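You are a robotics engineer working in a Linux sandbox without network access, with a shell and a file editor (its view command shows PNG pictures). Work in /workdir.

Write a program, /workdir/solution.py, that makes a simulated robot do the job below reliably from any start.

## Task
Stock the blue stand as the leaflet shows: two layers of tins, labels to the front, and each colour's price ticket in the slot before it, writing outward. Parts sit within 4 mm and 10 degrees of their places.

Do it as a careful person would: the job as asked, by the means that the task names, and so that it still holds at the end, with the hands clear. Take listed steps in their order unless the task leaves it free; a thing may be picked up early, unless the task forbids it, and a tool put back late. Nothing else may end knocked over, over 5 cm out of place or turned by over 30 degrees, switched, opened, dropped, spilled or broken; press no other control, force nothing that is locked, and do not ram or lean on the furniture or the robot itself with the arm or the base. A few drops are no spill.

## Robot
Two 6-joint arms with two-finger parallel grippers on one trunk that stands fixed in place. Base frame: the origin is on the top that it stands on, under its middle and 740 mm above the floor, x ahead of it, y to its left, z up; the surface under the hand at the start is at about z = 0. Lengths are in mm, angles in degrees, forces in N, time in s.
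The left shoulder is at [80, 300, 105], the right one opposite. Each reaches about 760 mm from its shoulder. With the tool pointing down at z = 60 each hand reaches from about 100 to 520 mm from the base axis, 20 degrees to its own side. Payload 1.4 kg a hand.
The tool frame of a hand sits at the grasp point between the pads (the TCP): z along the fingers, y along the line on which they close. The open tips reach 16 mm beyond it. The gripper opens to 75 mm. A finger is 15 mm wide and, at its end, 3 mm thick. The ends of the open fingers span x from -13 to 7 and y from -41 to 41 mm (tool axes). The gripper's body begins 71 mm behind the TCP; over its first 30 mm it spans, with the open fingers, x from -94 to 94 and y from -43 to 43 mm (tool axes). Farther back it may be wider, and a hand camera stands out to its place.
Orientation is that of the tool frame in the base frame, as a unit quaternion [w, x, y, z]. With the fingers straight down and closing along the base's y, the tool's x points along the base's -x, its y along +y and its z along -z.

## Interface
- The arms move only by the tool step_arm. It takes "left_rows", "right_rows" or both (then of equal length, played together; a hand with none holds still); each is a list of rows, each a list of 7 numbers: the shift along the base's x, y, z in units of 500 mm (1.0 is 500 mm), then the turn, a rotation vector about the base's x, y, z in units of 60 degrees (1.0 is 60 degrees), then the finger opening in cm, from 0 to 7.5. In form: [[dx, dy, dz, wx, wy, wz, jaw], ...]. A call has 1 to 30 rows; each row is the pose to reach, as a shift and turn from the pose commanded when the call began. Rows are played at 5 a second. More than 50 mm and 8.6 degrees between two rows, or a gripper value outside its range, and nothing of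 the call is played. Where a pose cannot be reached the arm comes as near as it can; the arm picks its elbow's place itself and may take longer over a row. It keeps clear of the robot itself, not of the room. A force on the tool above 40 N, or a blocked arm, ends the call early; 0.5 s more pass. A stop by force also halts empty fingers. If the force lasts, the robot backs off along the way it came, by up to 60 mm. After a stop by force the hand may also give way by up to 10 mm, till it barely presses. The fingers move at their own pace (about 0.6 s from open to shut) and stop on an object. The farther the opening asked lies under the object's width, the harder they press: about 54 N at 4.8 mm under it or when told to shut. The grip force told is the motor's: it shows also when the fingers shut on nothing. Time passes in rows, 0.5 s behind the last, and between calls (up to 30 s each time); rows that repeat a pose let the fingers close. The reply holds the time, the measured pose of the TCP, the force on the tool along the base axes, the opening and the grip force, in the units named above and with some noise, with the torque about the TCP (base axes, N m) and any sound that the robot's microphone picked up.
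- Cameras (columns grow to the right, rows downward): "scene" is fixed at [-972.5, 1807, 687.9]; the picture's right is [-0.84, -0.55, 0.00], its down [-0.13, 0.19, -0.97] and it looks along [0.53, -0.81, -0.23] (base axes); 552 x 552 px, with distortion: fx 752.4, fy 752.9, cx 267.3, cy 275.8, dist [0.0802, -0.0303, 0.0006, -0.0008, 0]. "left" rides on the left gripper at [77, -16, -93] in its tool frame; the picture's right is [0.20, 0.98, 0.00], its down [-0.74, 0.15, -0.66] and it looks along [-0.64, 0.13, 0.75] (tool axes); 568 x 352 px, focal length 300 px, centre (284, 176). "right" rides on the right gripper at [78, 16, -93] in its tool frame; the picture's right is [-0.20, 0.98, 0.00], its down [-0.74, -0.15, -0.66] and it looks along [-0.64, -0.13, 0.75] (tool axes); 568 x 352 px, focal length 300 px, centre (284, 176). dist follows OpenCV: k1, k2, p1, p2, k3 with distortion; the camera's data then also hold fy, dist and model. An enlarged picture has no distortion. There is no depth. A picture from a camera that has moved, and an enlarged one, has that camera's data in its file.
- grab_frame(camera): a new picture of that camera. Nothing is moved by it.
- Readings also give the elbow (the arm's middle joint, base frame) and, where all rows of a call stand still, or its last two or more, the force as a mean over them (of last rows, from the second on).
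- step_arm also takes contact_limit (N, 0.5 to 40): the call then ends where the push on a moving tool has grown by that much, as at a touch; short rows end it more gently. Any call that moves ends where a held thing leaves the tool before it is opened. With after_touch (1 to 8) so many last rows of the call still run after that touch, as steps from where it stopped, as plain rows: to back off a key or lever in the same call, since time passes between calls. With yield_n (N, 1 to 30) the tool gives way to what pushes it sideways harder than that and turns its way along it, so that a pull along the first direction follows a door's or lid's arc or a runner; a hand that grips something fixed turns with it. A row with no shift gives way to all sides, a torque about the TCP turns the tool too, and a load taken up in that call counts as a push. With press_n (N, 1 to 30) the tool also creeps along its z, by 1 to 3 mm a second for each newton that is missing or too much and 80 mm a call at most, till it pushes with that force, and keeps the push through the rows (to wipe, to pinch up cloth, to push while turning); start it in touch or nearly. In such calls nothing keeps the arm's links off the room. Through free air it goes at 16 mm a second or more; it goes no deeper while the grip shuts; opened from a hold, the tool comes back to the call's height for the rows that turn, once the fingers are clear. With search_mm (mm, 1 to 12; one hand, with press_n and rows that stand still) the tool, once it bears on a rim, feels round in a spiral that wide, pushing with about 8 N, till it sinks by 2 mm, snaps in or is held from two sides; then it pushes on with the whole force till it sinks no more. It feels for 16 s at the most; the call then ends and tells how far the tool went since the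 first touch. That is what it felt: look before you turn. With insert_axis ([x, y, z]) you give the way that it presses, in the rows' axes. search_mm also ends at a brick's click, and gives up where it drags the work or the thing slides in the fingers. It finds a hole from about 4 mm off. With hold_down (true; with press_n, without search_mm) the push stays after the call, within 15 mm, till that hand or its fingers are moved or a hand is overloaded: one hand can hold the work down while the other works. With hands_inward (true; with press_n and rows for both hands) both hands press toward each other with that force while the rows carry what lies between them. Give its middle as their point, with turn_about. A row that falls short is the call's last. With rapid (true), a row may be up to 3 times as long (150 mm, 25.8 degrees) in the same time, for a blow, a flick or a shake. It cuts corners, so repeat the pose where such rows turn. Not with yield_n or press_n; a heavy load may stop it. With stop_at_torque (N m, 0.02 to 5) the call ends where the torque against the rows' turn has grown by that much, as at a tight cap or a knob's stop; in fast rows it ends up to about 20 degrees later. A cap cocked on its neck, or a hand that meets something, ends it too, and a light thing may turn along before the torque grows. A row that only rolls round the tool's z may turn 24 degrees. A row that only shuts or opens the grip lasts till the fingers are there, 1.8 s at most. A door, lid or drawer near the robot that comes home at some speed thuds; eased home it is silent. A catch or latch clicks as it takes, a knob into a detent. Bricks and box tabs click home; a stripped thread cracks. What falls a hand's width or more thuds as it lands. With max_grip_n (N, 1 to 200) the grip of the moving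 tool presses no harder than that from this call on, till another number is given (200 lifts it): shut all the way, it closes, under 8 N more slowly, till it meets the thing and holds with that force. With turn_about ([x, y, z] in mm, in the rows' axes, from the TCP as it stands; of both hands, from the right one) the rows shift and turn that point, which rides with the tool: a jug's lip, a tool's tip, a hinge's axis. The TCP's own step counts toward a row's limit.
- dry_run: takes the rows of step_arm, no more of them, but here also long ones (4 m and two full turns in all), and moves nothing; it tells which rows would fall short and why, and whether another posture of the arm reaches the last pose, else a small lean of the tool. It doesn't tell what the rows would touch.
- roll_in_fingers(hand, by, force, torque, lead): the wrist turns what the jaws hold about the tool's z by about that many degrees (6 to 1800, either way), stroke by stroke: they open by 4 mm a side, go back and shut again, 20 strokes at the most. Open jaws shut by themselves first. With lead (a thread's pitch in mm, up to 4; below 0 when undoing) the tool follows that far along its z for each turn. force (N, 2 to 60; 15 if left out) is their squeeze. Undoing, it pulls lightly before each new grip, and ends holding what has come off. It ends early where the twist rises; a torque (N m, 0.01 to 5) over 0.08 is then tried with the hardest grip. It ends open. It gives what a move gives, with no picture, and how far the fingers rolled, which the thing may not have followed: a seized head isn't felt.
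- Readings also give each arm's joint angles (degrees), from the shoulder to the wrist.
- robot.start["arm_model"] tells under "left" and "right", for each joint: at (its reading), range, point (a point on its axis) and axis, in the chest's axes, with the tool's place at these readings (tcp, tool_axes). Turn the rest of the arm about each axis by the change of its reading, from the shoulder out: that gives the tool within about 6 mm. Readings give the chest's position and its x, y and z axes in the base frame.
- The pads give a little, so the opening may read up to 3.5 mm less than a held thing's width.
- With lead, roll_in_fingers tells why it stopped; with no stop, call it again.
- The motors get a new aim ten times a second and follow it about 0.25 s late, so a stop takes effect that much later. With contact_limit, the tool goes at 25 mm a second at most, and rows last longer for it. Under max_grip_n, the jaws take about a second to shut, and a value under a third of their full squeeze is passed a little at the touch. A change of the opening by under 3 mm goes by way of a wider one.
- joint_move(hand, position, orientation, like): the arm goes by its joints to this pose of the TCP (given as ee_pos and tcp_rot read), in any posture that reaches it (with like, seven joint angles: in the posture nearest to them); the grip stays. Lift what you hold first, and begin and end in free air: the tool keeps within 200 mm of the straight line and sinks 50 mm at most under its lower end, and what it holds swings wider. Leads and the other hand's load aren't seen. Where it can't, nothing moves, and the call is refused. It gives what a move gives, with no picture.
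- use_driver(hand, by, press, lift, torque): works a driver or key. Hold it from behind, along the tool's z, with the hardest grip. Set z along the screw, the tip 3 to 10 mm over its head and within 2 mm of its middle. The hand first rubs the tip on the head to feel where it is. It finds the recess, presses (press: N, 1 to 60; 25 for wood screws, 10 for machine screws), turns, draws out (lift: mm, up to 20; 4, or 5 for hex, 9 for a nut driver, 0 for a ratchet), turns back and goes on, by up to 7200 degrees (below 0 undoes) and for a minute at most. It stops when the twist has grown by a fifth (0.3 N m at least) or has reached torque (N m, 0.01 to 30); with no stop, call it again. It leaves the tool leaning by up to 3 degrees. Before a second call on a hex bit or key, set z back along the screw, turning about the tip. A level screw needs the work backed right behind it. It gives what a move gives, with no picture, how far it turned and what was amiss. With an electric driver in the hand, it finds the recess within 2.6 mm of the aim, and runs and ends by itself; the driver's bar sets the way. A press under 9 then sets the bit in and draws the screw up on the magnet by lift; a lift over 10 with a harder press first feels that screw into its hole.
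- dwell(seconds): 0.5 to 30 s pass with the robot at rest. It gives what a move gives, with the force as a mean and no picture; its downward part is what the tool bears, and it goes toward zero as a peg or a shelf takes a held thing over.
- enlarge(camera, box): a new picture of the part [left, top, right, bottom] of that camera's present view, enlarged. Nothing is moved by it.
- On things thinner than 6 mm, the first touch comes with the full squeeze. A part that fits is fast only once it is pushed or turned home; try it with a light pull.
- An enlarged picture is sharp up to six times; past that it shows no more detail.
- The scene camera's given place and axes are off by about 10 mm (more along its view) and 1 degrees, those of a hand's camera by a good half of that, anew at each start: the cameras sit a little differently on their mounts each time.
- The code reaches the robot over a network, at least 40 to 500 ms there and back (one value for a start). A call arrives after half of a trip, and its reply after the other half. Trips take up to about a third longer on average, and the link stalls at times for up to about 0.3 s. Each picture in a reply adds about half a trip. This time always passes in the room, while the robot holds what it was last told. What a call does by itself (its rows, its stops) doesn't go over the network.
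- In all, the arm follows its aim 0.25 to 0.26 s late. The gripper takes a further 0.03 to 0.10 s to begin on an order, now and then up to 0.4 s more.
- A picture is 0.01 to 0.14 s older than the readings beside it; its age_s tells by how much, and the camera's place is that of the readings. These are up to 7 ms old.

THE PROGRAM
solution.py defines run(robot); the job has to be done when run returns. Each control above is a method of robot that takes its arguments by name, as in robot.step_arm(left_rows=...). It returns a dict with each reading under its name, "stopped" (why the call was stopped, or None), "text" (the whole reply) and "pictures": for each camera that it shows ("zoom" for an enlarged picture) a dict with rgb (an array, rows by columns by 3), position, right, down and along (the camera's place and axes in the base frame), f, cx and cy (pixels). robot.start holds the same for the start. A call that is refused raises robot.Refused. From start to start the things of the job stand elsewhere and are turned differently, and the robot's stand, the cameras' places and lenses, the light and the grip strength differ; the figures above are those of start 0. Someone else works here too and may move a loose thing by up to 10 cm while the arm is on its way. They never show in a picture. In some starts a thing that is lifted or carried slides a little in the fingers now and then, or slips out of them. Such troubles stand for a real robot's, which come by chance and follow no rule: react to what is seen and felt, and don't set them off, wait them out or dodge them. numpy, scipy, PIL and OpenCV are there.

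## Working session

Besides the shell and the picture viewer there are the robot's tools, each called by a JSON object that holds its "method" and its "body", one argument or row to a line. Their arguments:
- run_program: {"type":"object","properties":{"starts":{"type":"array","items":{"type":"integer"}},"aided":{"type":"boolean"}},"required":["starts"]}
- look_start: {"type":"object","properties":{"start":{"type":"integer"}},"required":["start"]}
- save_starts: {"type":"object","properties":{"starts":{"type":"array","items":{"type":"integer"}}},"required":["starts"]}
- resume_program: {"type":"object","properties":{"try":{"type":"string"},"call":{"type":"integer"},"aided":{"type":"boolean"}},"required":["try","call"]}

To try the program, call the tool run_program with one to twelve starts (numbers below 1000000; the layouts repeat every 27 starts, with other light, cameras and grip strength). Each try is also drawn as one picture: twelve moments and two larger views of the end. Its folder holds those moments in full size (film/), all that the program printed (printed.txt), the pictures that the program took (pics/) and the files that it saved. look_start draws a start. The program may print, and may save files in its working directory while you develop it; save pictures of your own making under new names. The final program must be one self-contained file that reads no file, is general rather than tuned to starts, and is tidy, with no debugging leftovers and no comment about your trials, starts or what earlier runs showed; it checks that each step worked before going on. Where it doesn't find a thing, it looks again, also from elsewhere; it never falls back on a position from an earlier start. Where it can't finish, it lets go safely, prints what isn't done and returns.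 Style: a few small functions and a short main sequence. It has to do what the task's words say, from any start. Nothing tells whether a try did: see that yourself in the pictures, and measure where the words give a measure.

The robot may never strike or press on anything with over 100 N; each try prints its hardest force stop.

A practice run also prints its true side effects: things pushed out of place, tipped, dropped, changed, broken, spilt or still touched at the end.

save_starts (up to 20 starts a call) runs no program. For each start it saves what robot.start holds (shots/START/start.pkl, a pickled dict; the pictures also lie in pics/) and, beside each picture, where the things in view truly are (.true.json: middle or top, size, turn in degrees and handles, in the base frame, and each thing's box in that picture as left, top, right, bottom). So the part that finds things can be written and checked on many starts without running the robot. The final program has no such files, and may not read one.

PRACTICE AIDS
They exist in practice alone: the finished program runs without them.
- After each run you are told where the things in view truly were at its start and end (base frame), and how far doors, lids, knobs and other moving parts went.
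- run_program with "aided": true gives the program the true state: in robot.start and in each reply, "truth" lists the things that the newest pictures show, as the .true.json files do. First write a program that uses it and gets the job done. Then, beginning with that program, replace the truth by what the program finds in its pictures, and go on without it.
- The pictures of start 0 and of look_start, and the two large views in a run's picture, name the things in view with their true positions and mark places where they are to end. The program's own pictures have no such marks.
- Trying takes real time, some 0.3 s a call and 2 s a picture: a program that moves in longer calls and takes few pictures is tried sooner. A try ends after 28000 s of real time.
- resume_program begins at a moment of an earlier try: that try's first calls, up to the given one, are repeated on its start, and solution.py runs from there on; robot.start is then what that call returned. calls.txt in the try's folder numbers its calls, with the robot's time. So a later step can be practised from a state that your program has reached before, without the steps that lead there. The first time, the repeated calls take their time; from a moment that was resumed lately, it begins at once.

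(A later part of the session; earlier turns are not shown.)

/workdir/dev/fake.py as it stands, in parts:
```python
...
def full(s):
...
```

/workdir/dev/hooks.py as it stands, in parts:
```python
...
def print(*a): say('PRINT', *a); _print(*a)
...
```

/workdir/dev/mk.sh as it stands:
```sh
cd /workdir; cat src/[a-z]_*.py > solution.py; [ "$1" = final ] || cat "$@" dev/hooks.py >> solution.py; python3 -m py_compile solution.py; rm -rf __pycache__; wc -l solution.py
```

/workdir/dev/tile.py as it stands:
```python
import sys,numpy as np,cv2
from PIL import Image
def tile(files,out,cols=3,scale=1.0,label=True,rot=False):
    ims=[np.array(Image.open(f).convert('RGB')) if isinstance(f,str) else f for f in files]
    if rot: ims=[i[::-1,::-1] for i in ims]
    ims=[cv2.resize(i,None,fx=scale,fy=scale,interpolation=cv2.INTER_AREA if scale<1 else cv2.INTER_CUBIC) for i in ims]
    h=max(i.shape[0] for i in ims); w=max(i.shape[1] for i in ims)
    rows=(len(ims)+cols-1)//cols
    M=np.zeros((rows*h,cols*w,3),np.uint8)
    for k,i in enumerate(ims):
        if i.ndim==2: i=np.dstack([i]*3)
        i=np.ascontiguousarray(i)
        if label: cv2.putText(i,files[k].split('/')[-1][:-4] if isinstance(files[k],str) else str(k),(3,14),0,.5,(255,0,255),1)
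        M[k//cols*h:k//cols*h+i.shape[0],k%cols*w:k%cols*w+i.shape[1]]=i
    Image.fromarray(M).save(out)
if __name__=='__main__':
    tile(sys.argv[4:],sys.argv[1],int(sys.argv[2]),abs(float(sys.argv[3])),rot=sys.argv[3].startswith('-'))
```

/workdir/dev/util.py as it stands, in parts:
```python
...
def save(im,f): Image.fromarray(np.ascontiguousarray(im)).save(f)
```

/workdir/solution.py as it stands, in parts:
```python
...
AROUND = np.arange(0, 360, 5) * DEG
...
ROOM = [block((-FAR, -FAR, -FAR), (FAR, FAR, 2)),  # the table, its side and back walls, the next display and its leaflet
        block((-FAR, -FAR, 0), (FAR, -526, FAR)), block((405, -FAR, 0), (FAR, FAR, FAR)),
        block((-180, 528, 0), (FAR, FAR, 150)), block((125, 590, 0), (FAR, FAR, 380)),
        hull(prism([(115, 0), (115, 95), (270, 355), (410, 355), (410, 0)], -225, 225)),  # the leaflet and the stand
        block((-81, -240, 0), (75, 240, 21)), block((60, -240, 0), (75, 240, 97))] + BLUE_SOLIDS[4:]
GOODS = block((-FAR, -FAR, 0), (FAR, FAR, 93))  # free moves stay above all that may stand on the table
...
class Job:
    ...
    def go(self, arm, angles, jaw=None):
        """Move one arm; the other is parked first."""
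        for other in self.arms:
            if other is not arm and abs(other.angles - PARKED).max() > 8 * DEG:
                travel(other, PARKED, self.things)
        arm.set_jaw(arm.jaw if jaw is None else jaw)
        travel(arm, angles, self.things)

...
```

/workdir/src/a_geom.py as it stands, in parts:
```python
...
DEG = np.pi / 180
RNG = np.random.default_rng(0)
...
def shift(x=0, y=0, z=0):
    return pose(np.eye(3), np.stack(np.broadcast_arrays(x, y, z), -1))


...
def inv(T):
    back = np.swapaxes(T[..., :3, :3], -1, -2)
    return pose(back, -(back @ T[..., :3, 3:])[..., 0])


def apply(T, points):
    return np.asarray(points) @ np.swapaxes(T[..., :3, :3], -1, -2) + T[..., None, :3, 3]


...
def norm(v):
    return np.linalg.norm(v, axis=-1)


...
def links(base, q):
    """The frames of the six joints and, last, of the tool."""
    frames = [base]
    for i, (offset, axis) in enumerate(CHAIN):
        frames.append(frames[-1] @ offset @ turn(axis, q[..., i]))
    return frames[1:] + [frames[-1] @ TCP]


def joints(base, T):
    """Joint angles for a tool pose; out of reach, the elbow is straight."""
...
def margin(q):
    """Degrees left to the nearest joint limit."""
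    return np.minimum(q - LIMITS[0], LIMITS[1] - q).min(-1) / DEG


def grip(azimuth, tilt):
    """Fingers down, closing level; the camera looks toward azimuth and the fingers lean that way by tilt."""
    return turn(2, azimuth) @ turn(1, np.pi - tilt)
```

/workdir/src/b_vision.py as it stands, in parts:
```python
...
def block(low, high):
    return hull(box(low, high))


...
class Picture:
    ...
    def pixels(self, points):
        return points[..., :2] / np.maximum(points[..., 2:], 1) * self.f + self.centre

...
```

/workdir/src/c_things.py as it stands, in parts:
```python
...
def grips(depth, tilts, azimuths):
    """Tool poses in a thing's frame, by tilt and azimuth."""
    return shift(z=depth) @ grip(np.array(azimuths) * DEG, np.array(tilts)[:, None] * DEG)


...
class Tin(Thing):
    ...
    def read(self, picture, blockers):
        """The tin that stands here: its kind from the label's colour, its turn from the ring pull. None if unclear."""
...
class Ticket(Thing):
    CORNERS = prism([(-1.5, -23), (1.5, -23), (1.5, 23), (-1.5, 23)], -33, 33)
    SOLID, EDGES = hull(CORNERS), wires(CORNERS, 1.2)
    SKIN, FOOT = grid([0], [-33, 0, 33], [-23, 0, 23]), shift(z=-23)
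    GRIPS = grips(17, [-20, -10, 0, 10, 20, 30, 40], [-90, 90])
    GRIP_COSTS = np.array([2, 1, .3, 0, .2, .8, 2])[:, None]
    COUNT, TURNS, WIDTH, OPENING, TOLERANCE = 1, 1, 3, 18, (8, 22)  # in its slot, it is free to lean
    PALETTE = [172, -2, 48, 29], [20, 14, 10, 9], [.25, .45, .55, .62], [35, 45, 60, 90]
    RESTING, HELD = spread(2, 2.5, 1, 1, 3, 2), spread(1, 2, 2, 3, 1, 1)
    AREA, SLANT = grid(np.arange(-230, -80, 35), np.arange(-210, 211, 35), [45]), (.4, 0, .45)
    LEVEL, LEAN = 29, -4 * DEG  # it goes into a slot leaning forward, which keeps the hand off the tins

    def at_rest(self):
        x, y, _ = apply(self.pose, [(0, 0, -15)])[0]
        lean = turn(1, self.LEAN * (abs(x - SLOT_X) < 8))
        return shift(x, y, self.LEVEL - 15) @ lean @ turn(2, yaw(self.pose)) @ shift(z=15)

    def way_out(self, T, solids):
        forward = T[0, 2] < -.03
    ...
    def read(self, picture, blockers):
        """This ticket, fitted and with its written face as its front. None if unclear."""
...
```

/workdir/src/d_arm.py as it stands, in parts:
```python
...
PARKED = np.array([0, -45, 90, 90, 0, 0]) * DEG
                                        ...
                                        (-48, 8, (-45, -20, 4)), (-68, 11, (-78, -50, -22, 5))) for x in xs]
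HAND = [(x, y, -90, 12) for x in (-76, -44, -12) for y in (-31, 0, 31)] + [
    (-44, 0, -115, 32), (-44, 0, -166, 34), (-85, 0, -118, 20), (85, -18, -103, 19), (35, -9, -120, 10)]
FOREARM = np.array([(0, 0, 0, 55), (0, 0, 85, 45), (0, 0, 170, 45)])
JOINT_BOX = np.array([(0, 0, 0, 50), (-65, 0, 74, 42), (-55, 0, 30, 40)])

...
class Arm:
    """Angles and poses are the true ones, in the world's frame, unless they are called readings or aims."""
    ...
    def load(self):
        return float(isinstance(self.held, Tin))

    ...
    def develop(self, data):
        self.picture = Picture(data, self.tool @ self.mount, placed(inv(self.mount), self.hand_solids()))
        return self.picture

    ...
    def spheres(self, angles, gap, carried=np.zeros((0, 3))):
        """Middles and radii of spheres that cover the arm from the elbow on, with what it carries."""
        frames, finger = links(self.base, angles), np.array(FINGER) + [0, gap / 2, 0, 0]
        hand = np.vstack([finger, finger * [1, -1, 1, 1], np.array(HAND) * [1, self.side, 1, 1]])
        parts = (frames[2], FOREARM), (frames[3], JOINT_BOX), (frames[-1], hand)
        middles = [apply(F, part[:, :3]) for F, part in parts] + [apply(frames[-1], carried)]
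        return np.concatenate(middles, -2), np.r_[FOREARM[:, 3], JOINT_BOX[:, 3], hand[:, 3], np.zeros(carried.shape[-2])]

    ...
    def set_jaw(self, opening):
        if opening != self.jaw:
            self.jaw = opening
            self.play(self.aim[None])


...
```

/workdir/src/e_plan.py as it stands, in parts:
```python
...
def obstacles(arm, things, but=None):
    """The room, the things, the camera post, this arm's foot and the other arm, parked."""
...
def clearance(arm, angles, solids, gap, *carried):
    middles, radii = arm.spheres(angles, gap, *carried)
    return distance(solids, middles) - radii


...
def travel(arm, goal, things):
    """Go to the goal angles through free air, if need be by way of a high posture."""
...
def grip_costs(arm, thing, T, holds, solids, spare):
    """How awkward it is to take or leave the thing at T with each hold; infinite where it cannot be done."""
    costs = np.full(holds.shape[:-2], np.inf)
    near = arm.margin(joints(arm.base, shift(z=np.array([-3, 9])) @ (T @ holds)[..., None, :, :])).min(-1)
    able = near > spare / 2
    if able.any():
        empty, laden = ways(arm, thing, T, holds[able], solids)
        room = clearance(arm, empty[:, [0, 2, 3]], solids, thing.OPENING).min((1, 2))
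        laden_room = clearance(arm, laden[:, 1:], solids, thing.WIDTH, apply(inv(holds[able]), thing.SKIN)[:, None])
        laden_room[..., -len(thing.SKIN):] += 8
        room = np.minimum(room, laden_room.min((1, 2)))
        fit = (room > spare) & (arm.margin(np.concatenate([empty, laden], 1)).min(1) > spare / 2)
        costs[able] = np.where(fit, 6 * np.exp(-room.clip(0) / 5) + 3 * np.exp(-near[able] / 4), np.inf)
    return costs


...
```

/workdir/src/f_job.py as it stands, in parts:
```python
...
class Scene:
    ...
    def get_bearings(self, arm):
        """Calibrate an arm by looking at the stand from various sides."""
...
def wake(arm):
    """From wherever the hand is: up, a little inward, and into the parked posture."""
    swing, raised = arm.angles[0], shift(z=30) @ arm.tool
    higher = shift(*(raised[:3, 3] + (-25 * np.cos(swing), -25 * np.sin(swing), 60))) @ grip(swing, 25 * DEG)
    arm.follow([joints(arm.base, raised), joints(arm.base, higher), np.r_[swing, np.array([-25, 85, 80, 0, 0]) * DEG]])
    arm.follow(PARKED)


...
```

```bash
cd /workdir && find runs -name '*zoom*.png' | awk -F/ '{print $2}' | sort | uniq -c; ls pics | tr '\n' ' '; grep -l spheres dev/*.py; cat dev/util.py
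```

```text
      7 004_start10
      7 004_start4
      4 005_start4
     23 006_start4
      3 007_start4
      2 008_start13
      2 008_start23
      2 008_start4
w1.png import json,glob,numpy as np,cv2,sys,os,pickle
from PIL import Image
sys.path.insert(0,'/workdir/dev')
from tile import tile
np.set_printoptions(precision=2,suppress=True,linewidth=200)
def load(f):
    f=f.replace('.png','').replace('.json','')
    p=json.load(open(f+'.json'))
    p={k:(np.array(v) if isinstance(v,list) else v) for k,v in p.items()}
    p['rgb']=np.array(Image.open(f+'.png').convert('RGB'));return p
def proj(p,X):
    d=np.array(X,float)-p['position'];z=d@p['along']
    return np.stack([p['cx']+p['f']*(d@p['right'])/z,p['cy']+p['f']*(d@p['down'])/z],-1)
def ray(p,u,v):
    return p['along']+(u-p['cx'])/p['f']*p['right']+(v-p['cy'])/p['f']*p['down']
def onz(p,u,v,z):
    d=ray(p,u,v);return p['position']+d*(z-p['position'][2])/d[2]
def tri(obs):
    A=np.zeros((3,3));b=np.zeros(3)
    for p,u,v in obs:
        d=ray(p,u,v);d/=np.linalg.norm(d);M=np.eye(3)-np.outer(d,d);A+=M;b+=M@p['position']
    return np.linalg.solve(A,b)
def save(im,f): Image.fromarray(np.ascontiguousarray(im)).save(f)
```

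```bash
cd /workdir && python3 dev/tile.py pics/z.png 8 0.36 $(ls runs/006_start4/pics/*zoom*.png runs/005_start4/pics/*zoom*.png runs/004_start4/pics/*zoom*.png) && cat dev/e3.py | head -50
```

```text
def proj(p, X):
    d=np.array(X)-p['position']
    z=d@p['along']
    return np.array([p['cx']+p['f']*(d@p['right'])/z, p['cy']+p['f']*(d@p['down'])/z])
def zoom(robot,X,r):
    p=robot.start['pictures']['scene']
    c=proj(p,X); s=r*p['f']/np.linalg.norm(np.array(X)-p['position'])
    box=[int(max(0,c[0]-s)),int(max(0,c[1]-s)),int(min(551,c[0]+s)),int(min(551,c[1]+s))]
    return robot.enlarge(camera='scene',box=box)
def snap(robot,A,tag):
    o=robot.grab_frame(camera=A.h)
    t=o.get('truth',[])
    if isinstance(t,dict): t=t['things']
    t=sorted(t,key=lambda a:np.linalg.norm(np.array(a['centre'])-A.T[:3,3]))[:1]
    print(tag,A.T[:3,3],A.T[:3,2],A.o[A.h+'_finger_gap'],A.o[A.h+'_gripper_force'],A.o[A.h+'_ft_force'],t)
def run(robot):
    L=Arm(robot,'left');R=Arm(robot,'right')
    for A in (L,R):
        T=pose(tool_rot(0,25),A.T[:3,3]+[-30,0,70]);o=A.line(T)
    A=L
    for (x,y,az),tilt,(px,py,pz) in (((322,266,-97),20,(308,-1,14)),((397,391,-84),20,(308,55,14)),((398,225,-125),15,(308,55,102))):
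        Rm=tool_rot(az,tilt)
        A.jmove(pose(Rm,[x,y,150]));snap(robot,A,'above')
        A.line(pose(Rm,[x,y,110]));snap(robot,A,'near')
        A.line(pose(Rm,[x,y,72]),step=10);A.line(pose(Rm,[x,y,72]));snap(robot,A,'around')
        A.jaw=0;A.play([A.T]*3);snap(robot,A,'shut')
        A.line(pose(Rm,[x,y,185]));snap(robot,A,'lifted')
        Rm=tool_rot(-90,tilt)
        A.jmove(pose(Rm,[px,py+10,max(185,pz+68+25)]));snap(robot,A,'carried')
        A.line(pose(Rm,[px,py+10,pz+68+15]));snap(robot,A,'hover')
        zoom(robot,[px,py,pz+50],120)
        o=A.line(pose(Rm,[px,py+3,pz+68-10]),step=4,contact_limit=6);print(o['text']);snap(robot,A,'down')
        A.jaw=7.5;A.play([A.T]*3);snap(robot,A,'open')
        A.line(pose(Rm,A.T[:3,3]+[0,10,40]));snap(robot,A,'away')
```

View /workdir/pics/z.png

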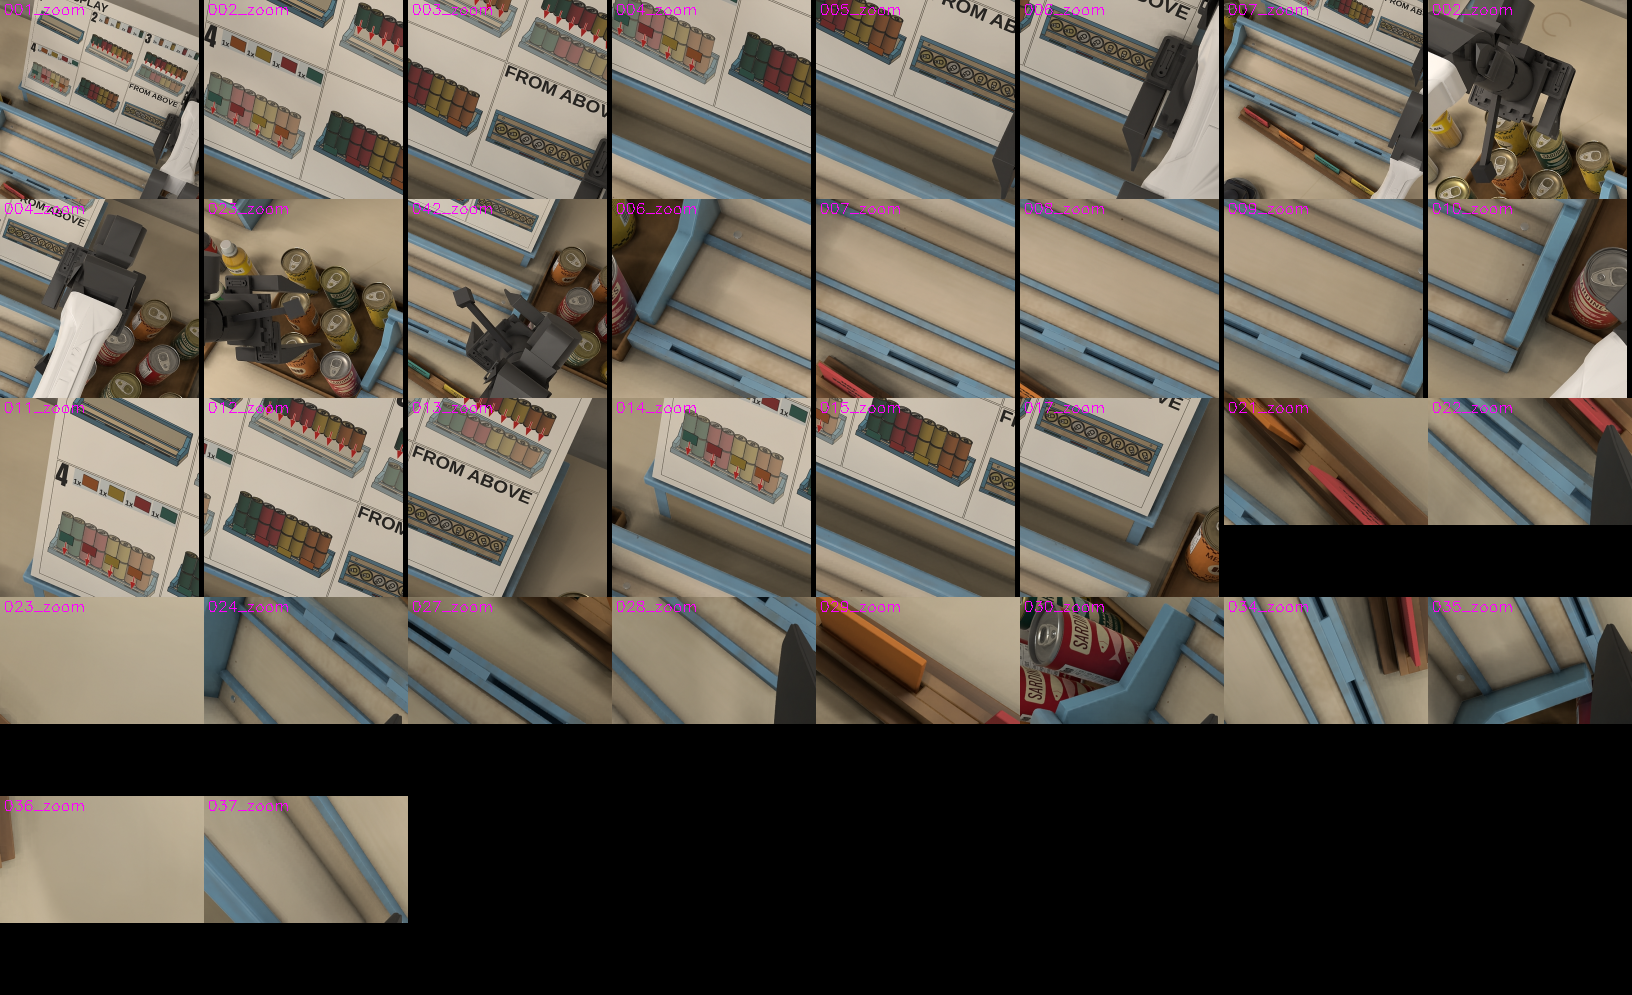

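```bash
cd /workdir && cat > dev/wrist.py <<'E'


def run(robot):
    job = Job(robot); L, R = job.arms
    for arm in job.arms: wake(arm)
    for arm in job.arms: job.get_bearings(arm)
    out = []
    for P, az, tilt in (((-110, -90, 130), 60, 0), ((-40, -230, 170), 0, 10), ((-190, -60, 150), 0, 10)):
        job.go(R, joints(R.base, shift(*P) @ grip(az * DEG, tilt * DEG)), 10)
        m, r = R.spheres(R.angles, 10); n = len(ROOM)
        ROOM.extend(block(c - k - 10, c + k + 10) for c, k in zip(m, r) if k > 15)
        F = links(R.base, R.angles); target = F[4][:3, 3] - (0, 0, 30); dirs = []
        for k in range(4):
            angles = RNG.uniform([-100, -55, 30, 70, -70, -110], [30, 70, 135, 190, 70, 110], (200000, 6)) * DEG
            angles[:, 3] -= angles[:, 1] + angles[:, 2]
            angles = angles[L.margin(angles) > 4]; C = links(L.base, angles)[-1] @ L.mount
            p = apply(inv(C), target[None])[:, 0]; px = L.picture.pixels(p); d = (C[:, :3, 3] - target) / norm(p)[:, None]
            ok = (norm(p) > 230) & (norm(p) < 330) & (abs(px[:, 0] - 284) < 170) & (abs(px[:, 1] - 120) < 30) & (p[:, 2] > 0) & (abs(d[:, 2]) < .5)
            angles, d = angles[ok], d[ok]
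            ok = clearance(L, angles, obstacles(L, []) + [GOODS], 75).min(-1) > 25
            angles, d = angles[ok], d[ok]
            if not len(d): break
            i = np.argmax(np.min([norm(d - e) for e in dirs], 0) if dirs else d[:, 0]); dirs.append(d[i])
            try: travel(L, angles[i], [])
            except Trouble: continue
            L.set_jaw(75); L.touch_up = np.eye(4)
            data = robot.grab_frame(camera='left')['pictures']['left']; pic = L.develop(data)
            out.append(dict(rgb=np.array(data['rgb']), f=pic.f, centre=pic.centre, camera=pic.camera, frames=F, spheres=(m, r)))
        travel(L, PARKED, []); del ROOM[n:]
    pickle.dump(out, open('wrist.pkl', 'wb'))
E
sh dev/mk.sh dev/wrist.py
```

```text
1362 solution.py
```

{"method": "run_program", "body": {
  "starts": [0]
}}

```text
start 0: the program ran to its end; ended at 265 s after 89 calls; force stops 0; side effects: none; picture: runs/015_start0/film.png
truly, at the start (base frame, mm): sardine tin middle [209.0, -417.0, 48.0], turned -124.0 degrees; sardine tin middle [226.0, 406.0, 48.0], turned -68.0 degrees; sardine tin middle [359.0, -499.0, 48.0], turned -111.0 degrees; sardine tin middle [368.0, 318.0, 48.0], turned -32.0 degrees; price ticket middle [156.0, -61.0, 29.0], turned -72.0 degrees; chili sardine tin middle [285.0, -374.0, 48.0], turned -112.0 degrees; chili sardine tin middle [210.0, -334.0, 48.0], turned -117.0 degrees; chili sardine tin middle [285.0, -458.0, 48.0], turned -20.0 degrees; chili sardine tin middle [220.0, 241.0, 48.0], turned -45.0 degrees; price ticket middle [94.0, 128.0, 29.0], turned -72.0 degrees; corned beef tin middle [368.0, 235.0, 48.0], turned -151.0 degrees; corned beef tin middle [293.0, 279.0, 48.0], turned -100.0 degrees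; corned beef tin middle [375.0, 400.0, 48.0], turned -86.0 degrees; price ticket middle [188.0, -156.0, 29.0], turned -72.0 degrees; meat loaf tin middle [357.0, -331.0, 48.0], turned -56.0 degrees; meat loaf tin middle [299.0, 362.0, 48.0], turned -107.0 degrees
truly, at the end (base frame, mm): sardine tin middle [209.0, -417.0, 48.0], turned -124.0 degrees; sardine tin middle [226.0, 406.0, 48.0], turned -68.0 degrees; sardine tin middle [359.0, -499.0, 48.0], turned -111.0 degrees; sardine tin middle [368.0, 318.0, 48.0], turned -32.0 degrees; price ticket middle [156.0, -61.0, 29.0], turned -72.0 degrees; chili sardine tin middle [285.0, -374.0, 48.0], turned -112.0 degrees; chili sardine tin middle [210.0, -334.0, 48.0], turned -117.0 degrees; chili sardine tin middle [285.0, -458.0, 48.0], turned -20.0 degrees; chili sardine tin middle [220.0, 241.0, 48.0], turned -45.0 degrees; price ticket middle [94.0, 128.0, 29.0], turned -72.0 degrees; corned beef tin middle [368.0, 235.0, 48.0], turned -151.0 degrees; corned beef tin middle [210.0, -499.0, 48.0], turned -110.0 degrees; corned beef tin middle [293.0, 279.0, 48.0], turned -100.0 degrees; corned beef tin middle [375.0, 400.0, 48.0], turned -86.0 degrees; price ticket middle [188.0, -156.0, 29.0], turned -72.0 degrees; meat loaf tin middle [357.0, -331.0, 48.0], turned -56.0 degrees
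```

```bash
cd /workdir && cat runs/015_start0/say.txt; cat > dev/w4.py <<'E'
from lib import *
W=pickle.load(open('runs/015_start0/wrist.pkl','rb'));ims=[]
a=Arm.__new__(Arm);a.side=-1
for w in W:
    M=inv(w['camera']);F=w['frames'];px=lambda P:(lambda p:p[...,:2]/p[...,2:]*w['f']+w['centre'])(apply(M,P))
    k=2;im=cv2.resize(((w['rgb']/255.)**.55*255).astype(np.uint8),None,fx=k,fy=k,interpolation=cv2.INTER_CUBIC)
    if len(sys.argv)>1:
      for Fr,part,col in ((F[2],FOREARM,(0,255,0)),(F[3],JOINT_BOX,(255,0,0)),(F[-1],np.array(HAND)*[1,-1,1,1],(0,255,255))):
        for c,r in zip(apply(Fr,part[:,:3]),part[:,3]):
            p=apply(M,c[None])[0];d=p/norm(p);u=np.cross(d,[0,1,0]);u/=norm(u);v=np.cross(d,u);ring_=p+r/np.sqrt(1-(r/norm(p))**2)*(np.cos(AROUND)[:,None]*u+np.sin(AROUND)[:,None]*v)
            if ring_[:,2].min()>20: cv2.polylines(im,[np.int32((ring_[:,:2]/ring_[:,2:]*w['f']+w['centre']+.5)*k)],True,col,1,cv2.LINE_AA)
    c=px(F[4][None,:3,3]-(0,0,30))[0]*k;up=px(F[4][None,:3,3]+(0,0,30))[0]*k-c
    R=cv2.getRotationMatrix2D(tuple(map(float,c)),float(np.degrees(np.arctan2(up[0],-up[1]))),1);R[:,2]+=np.array([250,230])-c
    ims.append(cv2.warpAffine(im,R,(500,460)));print((inv(F[3])@w['camera'])[:3,3].round())
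ims+=[0*ims[0]]*(-len(ims)%4);save(np.vstack([np.hstack(ims[i:i+4]) for i in range(0,len(ims),4)]),'pics/w4.png')
E
python3 dev/w4.py 1
```

```text
  68  26 bearings left [[np.int64(0), np.int64(0), np.int64(0), np.int64(1)], [0, 0, 1, 0]] [-254.6  352.6  102.9] [-0.5 -0.4 -1.   0.3 -4.2] [-0.6  5.4 -4.9]
 141  51 bearings right [[np.int64(0), np.int64(0), np.int64(0), np.int64(1)], [0, 0, 1, 0]] [-244.3 -246.4  102.8] [-0.2 -0.1  1.3  1.2 -5. ] [-3.8  1.3 -1.5]
 264  89 cpu 18
[-301.  -65.   33.]
[-56. 274. 151.]
[-262.  126.  220.]
[-195.  212.  -37.]
[-151.  187.  168.]
[158. 190. -59.]
[130. 266. 227.]
[-56. 253.   3.]
[-271. -138.   80.]
[-216.  200.    0.]
[-232.   57.  252.]
[-320.   43.   51.]
```

View /workdir/pics/w4.png

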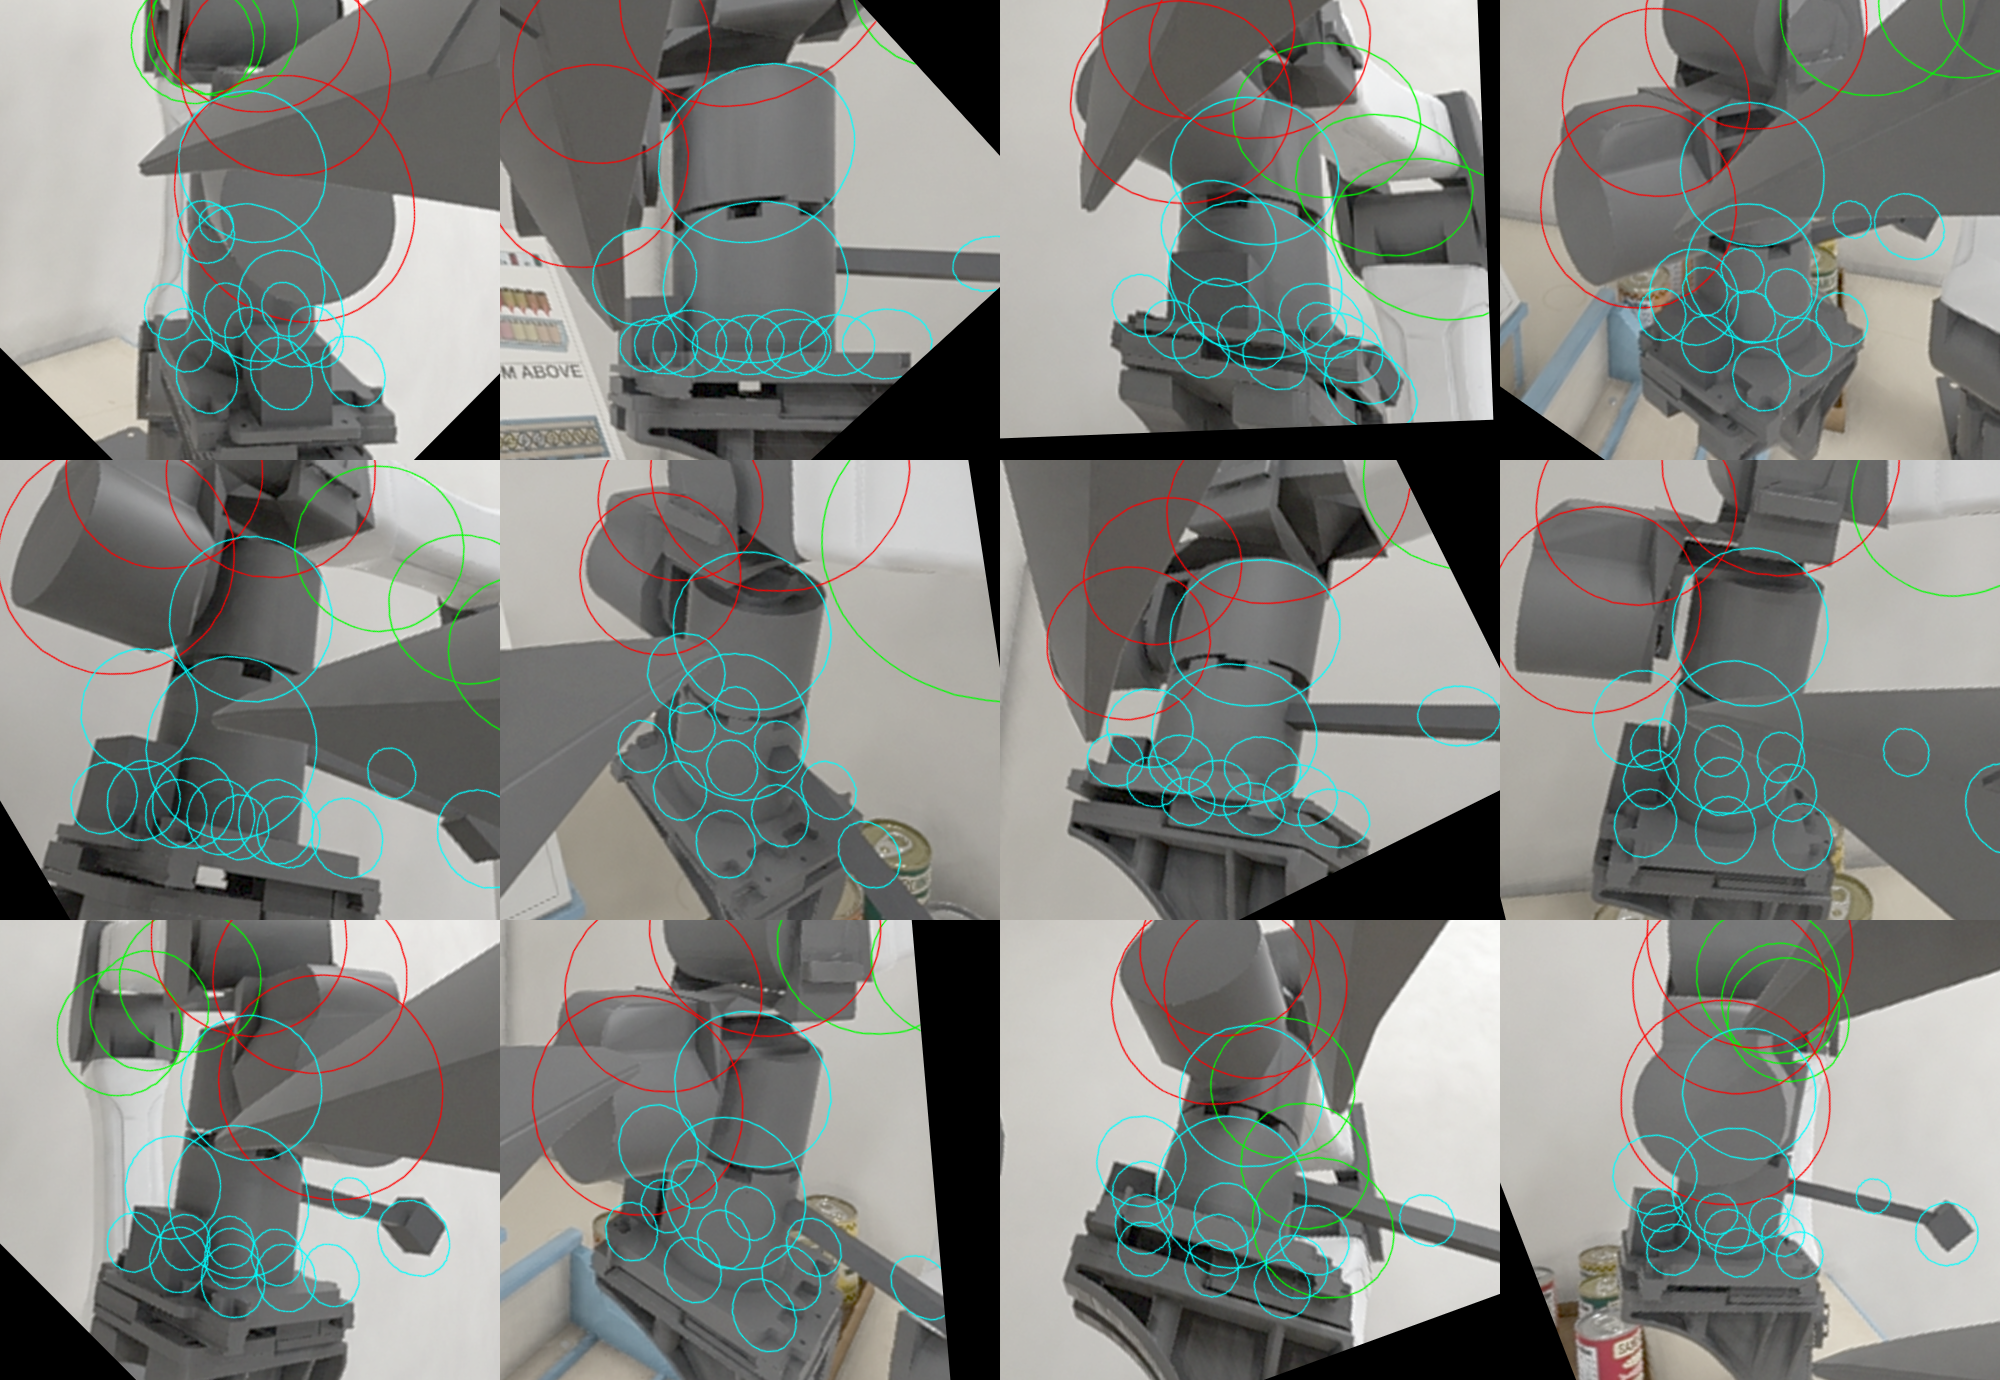

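```bash
cd /workdir && cat > dev/w5.py <<'E'
from lib import *
W=pickle.load(open('runs/015_start0/wrist.pkl','rb'));ims=[]
def circ(x,r,z=74): return np.c_[np.full(73,x),r*np.cos(np.r_[AROUND,0]),z+r*np.sin(np.r_[AROUND,0])]
def rect(x0,x1,y,z): return np.array([(x0,-y,z),(x1,-y,z),(x1,y,z),(x0,y,z),(x0,-y,z)],float)
def circz(r,z): return np.c_[-44+r*np.cos(np.r_[AROUND,0]),r*np.sin(np.r_[AROUND,0]),np.full(73,z)]
for i in (0,3,4,7,9,11):
    w=W[i];M=inv(w['camera']);F=w['frames'];px=lambda P:(lambda p:p[...,:2]/p[...,2:]*w['f']+w['centre'])(apply(M,P))
    k=2.4;im=cv2.resize(((w['rgb']/255.)**.55*255).astype(np.uint8),None,fx=k,fy=k,interpolation=cv2.INTER_CUBIC)
    for Fr,P,col in [(F[3],circ(x,30),(255,0,0)) for x in (-40,-93)]+[(F[-1],rect(-100,10,40,z),(0,255,255)) for z in (-71,-84)]+[(F[-1],circz(29,z),(0,255,0)) for z in (-90,-140,-195)]:
        cv2.polylines(im,[np.int32((px(apply(Fr,P))+.5)*k)],False,col,1,cv2.LINE_AA)
    c=px(F[4][None,:3,3]-(0,0,30))[0]*k;up=px(F[4][None,:3,3]+(0,0,30))[0]*k-c
    R=cv2.getRotationMatrix2D(tuple(map(float,c)),float(np.degrees(np.arctan2(up[0],-up[1]))),1);R[:,2]+=np.array([310,220])-c
    ims.append(cv2.warpAffine(im,R,(560,520)))
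save(np.vstack([np.hstack(ims[i:i+3]) for i in range(0,len(ims),3)]),'pics/w4.png')
E
python3 dev/w5.py
```

```text
(no output)
```

View /workdir/pics/w4.png

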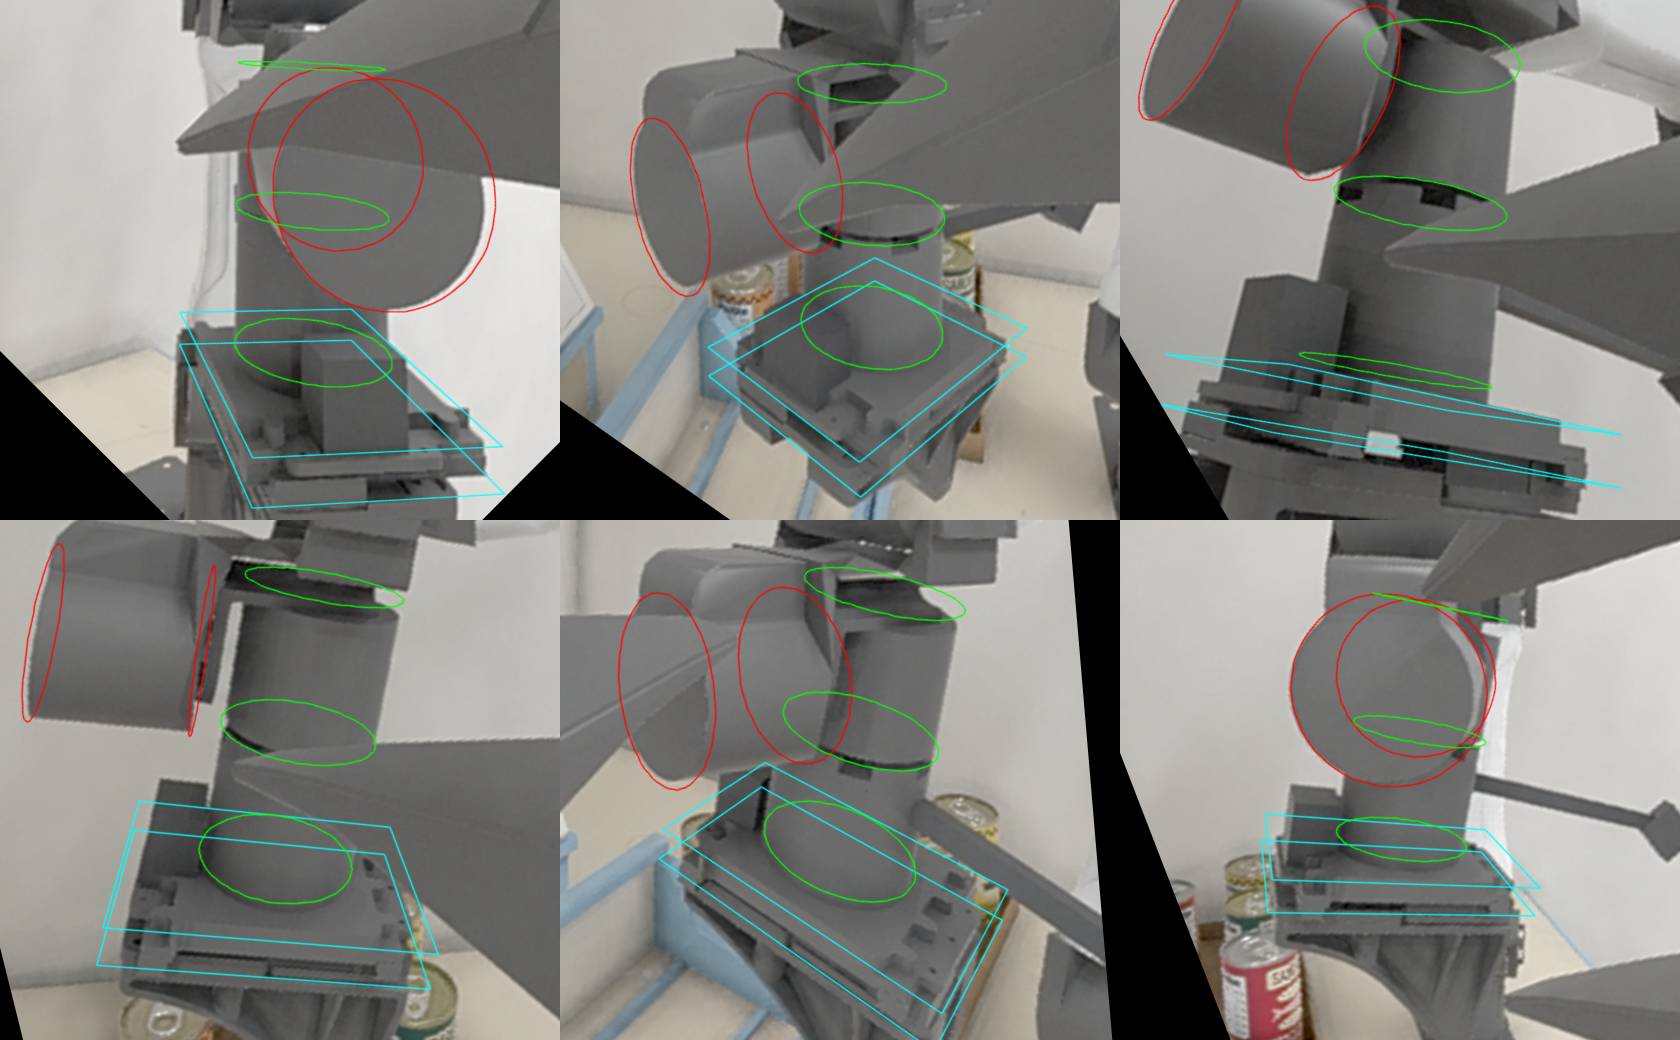

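```bash
cd /workdir && python3 - <<'E'
def sub(f,a,b):
    s=open(f).read();assert s.count(a)==1,(f,a,s.count(a));open(f,'w').write(s.replace(a,b))
f='src/d_arm.py'
sub(f,'''HAND = [(x, y, -90, 12) for x in (-76, -44, -12) for y in (-31, 0, 31)] + [
    (-44, 0, -115, 32), (-44, 0, -166, 34), (-85, 0, -118, 20), (85, -18, -103, 19), (35, -9, -120, 10)]''',
'''HAND = [(x, y, -78, 12) for x in (-84, -44, -5) for y in (-30, 30)] + [
    (-44, 0, -105, 31), (-44, 0, -138, 31), (-44, 0, -170, 32), (-81, 0, -98, 17), (85, -18, -103, 19), (35, -9, -120, 10)]''')
sub(f,'''JOINT_BOX = np.array([(0, 0, 0, 50), (-65, 0, 74, 42), (-55, 0, 30, 40)])''','''JOINT_BOX = np.array([(0, 0, 0, 50), (-67, -12, 52, 30), (-67, 12, 52, 30)]
                     + [(x, y, z, 14) for x in (-54, -81) for y, z in ((-16, 76), (-9, 87), (0, 90), (9, 87), (16, 76))])''')
f='src/c_things.py'
sub(f,'GRIPS = grips(17, [-20, -10, 0, 10, 20, 30, 40], [-90, 90])','GRIPS = grips(21, [-20, -10, 0, 10, 20, 30, 40], [-90, 90])')
sub(f,'LEVEL, LEAN = 29, -4 * DEG','LEVEL, LEAN = 29, -5 * DEG')
f='src/e_plan.py'
sub(f,'laden_room[..., -len(thing.SKIN):] += 8','laden_room[..., -len(thing.SKIN):] += 12')
E
export OMP_NUM_THREADS=1; (python3 dev/fake.py t 0 1 2 3 4 5 6 8 9 10 11 12 13 > /tmp/f1.txt 2>&1 &) ; python3 dev/fake.py t 14 15 16 17 18 19 20 21 22 23 24 25 26; sleep 3; cat /tmp/f1.txt
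```

```text
14 -50 ok 7 119s cpu 1s | | OR20 gL10 YR10 rL10 |
15 -150 ok 8 111s cpu 1s | | ! OR10 YR10 rL10 gR10 |
16 -150 FAIL 'no way' yellow ticket at y -55, z 28 5 25s cpu 0s | | ! OR10 !
17 -50 ok 7 119s cpu 1s | | OR20 gL10 YR10 rL10 |
18 -100 FAIL 'no way' yellow ticket at y -55, z 28 4 26s cpu 0s | | OR10 !
19 -50 ok 7 102s cpu 1s | | OR20 YR10 gR20 rL10 |
20 -150 ok 10 123s cpu 2s | | ! OR10 ! YR0 YR20 rR10 gR10 |
21 -50 ok 7 103s cpu 1s | | OR20 gR20 YR10 rL10 |
22 -50 ok 7 111s cpu 1s | | OR10 gL20 YR20 rR10 |
23 -100 ok 7 94s cpu 1s | | OR10 YR10 gR10 rR10 |
24 -150 ok 9 114s cpu 2s | | ! OR10 ! YR10 rL10 gR10 |
25 50 FAIL 'no way' yellow ticket at y -55, z 28 6 76s cpu 1s | | gL20 OL20 rL10 !
26 -50 ok 7 106s cpu 1s | | OR20 gR20 YR20 rL10 |
0 -50 ok 9 138s cpu 2s | | OL0 OR20 gR10 YR10 ! rL10 |
1 -50 FAIL 'no way' yellow ticket at y -55, z 28 5 58s cpu 1s | | OR20 gL30 !
2 -150 FAIL 'no way' yellow ticket at y -55, z 28 5 25s cpu 0s | | ! OR10 !
3 50 ok 8 139s cpu 2s | | gR10 gL20 rL10 OL10 YR0 |
4 -50 FAIL 'no way' yellow ticket at y -55, z 28 5 58s cpu 1s | | OR20 gL30 !
5 50 FAIL 'no way' yellow ticket at y -55, z 28 6 75s cpu 1s | | gL20 rL10 OL20 !
6 -150 FAIL 'no way' yellow ticket at y -55, z 28 7 52s cpu 1s | | ! OR0 ! OR10 !
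8 -150 ok 8 107s cpu 2s | | ! OR10 YR20 rR20 gL10 |
9 -150 FAIL 'no way' yellow ticket at y -55, z 28 5 28s cpu 1s | | ! OR10 !
10 -50 FAIL 'no way' yellow ticket at y -55, z 28 5 58s cpu 1s | | OR20 gL10 !
11 -50 ok 7 104s cpu 1s | | OR20 YR10 gL20 rL0 |
12 -150 FAIL 'no way' yellow ticket at y -55, z 28 5 26s cpu 0s | | ! OR10 !
13 -100 ok 7 108s cpu 1s | | OR10 YR20 gR10 rL10 |
```

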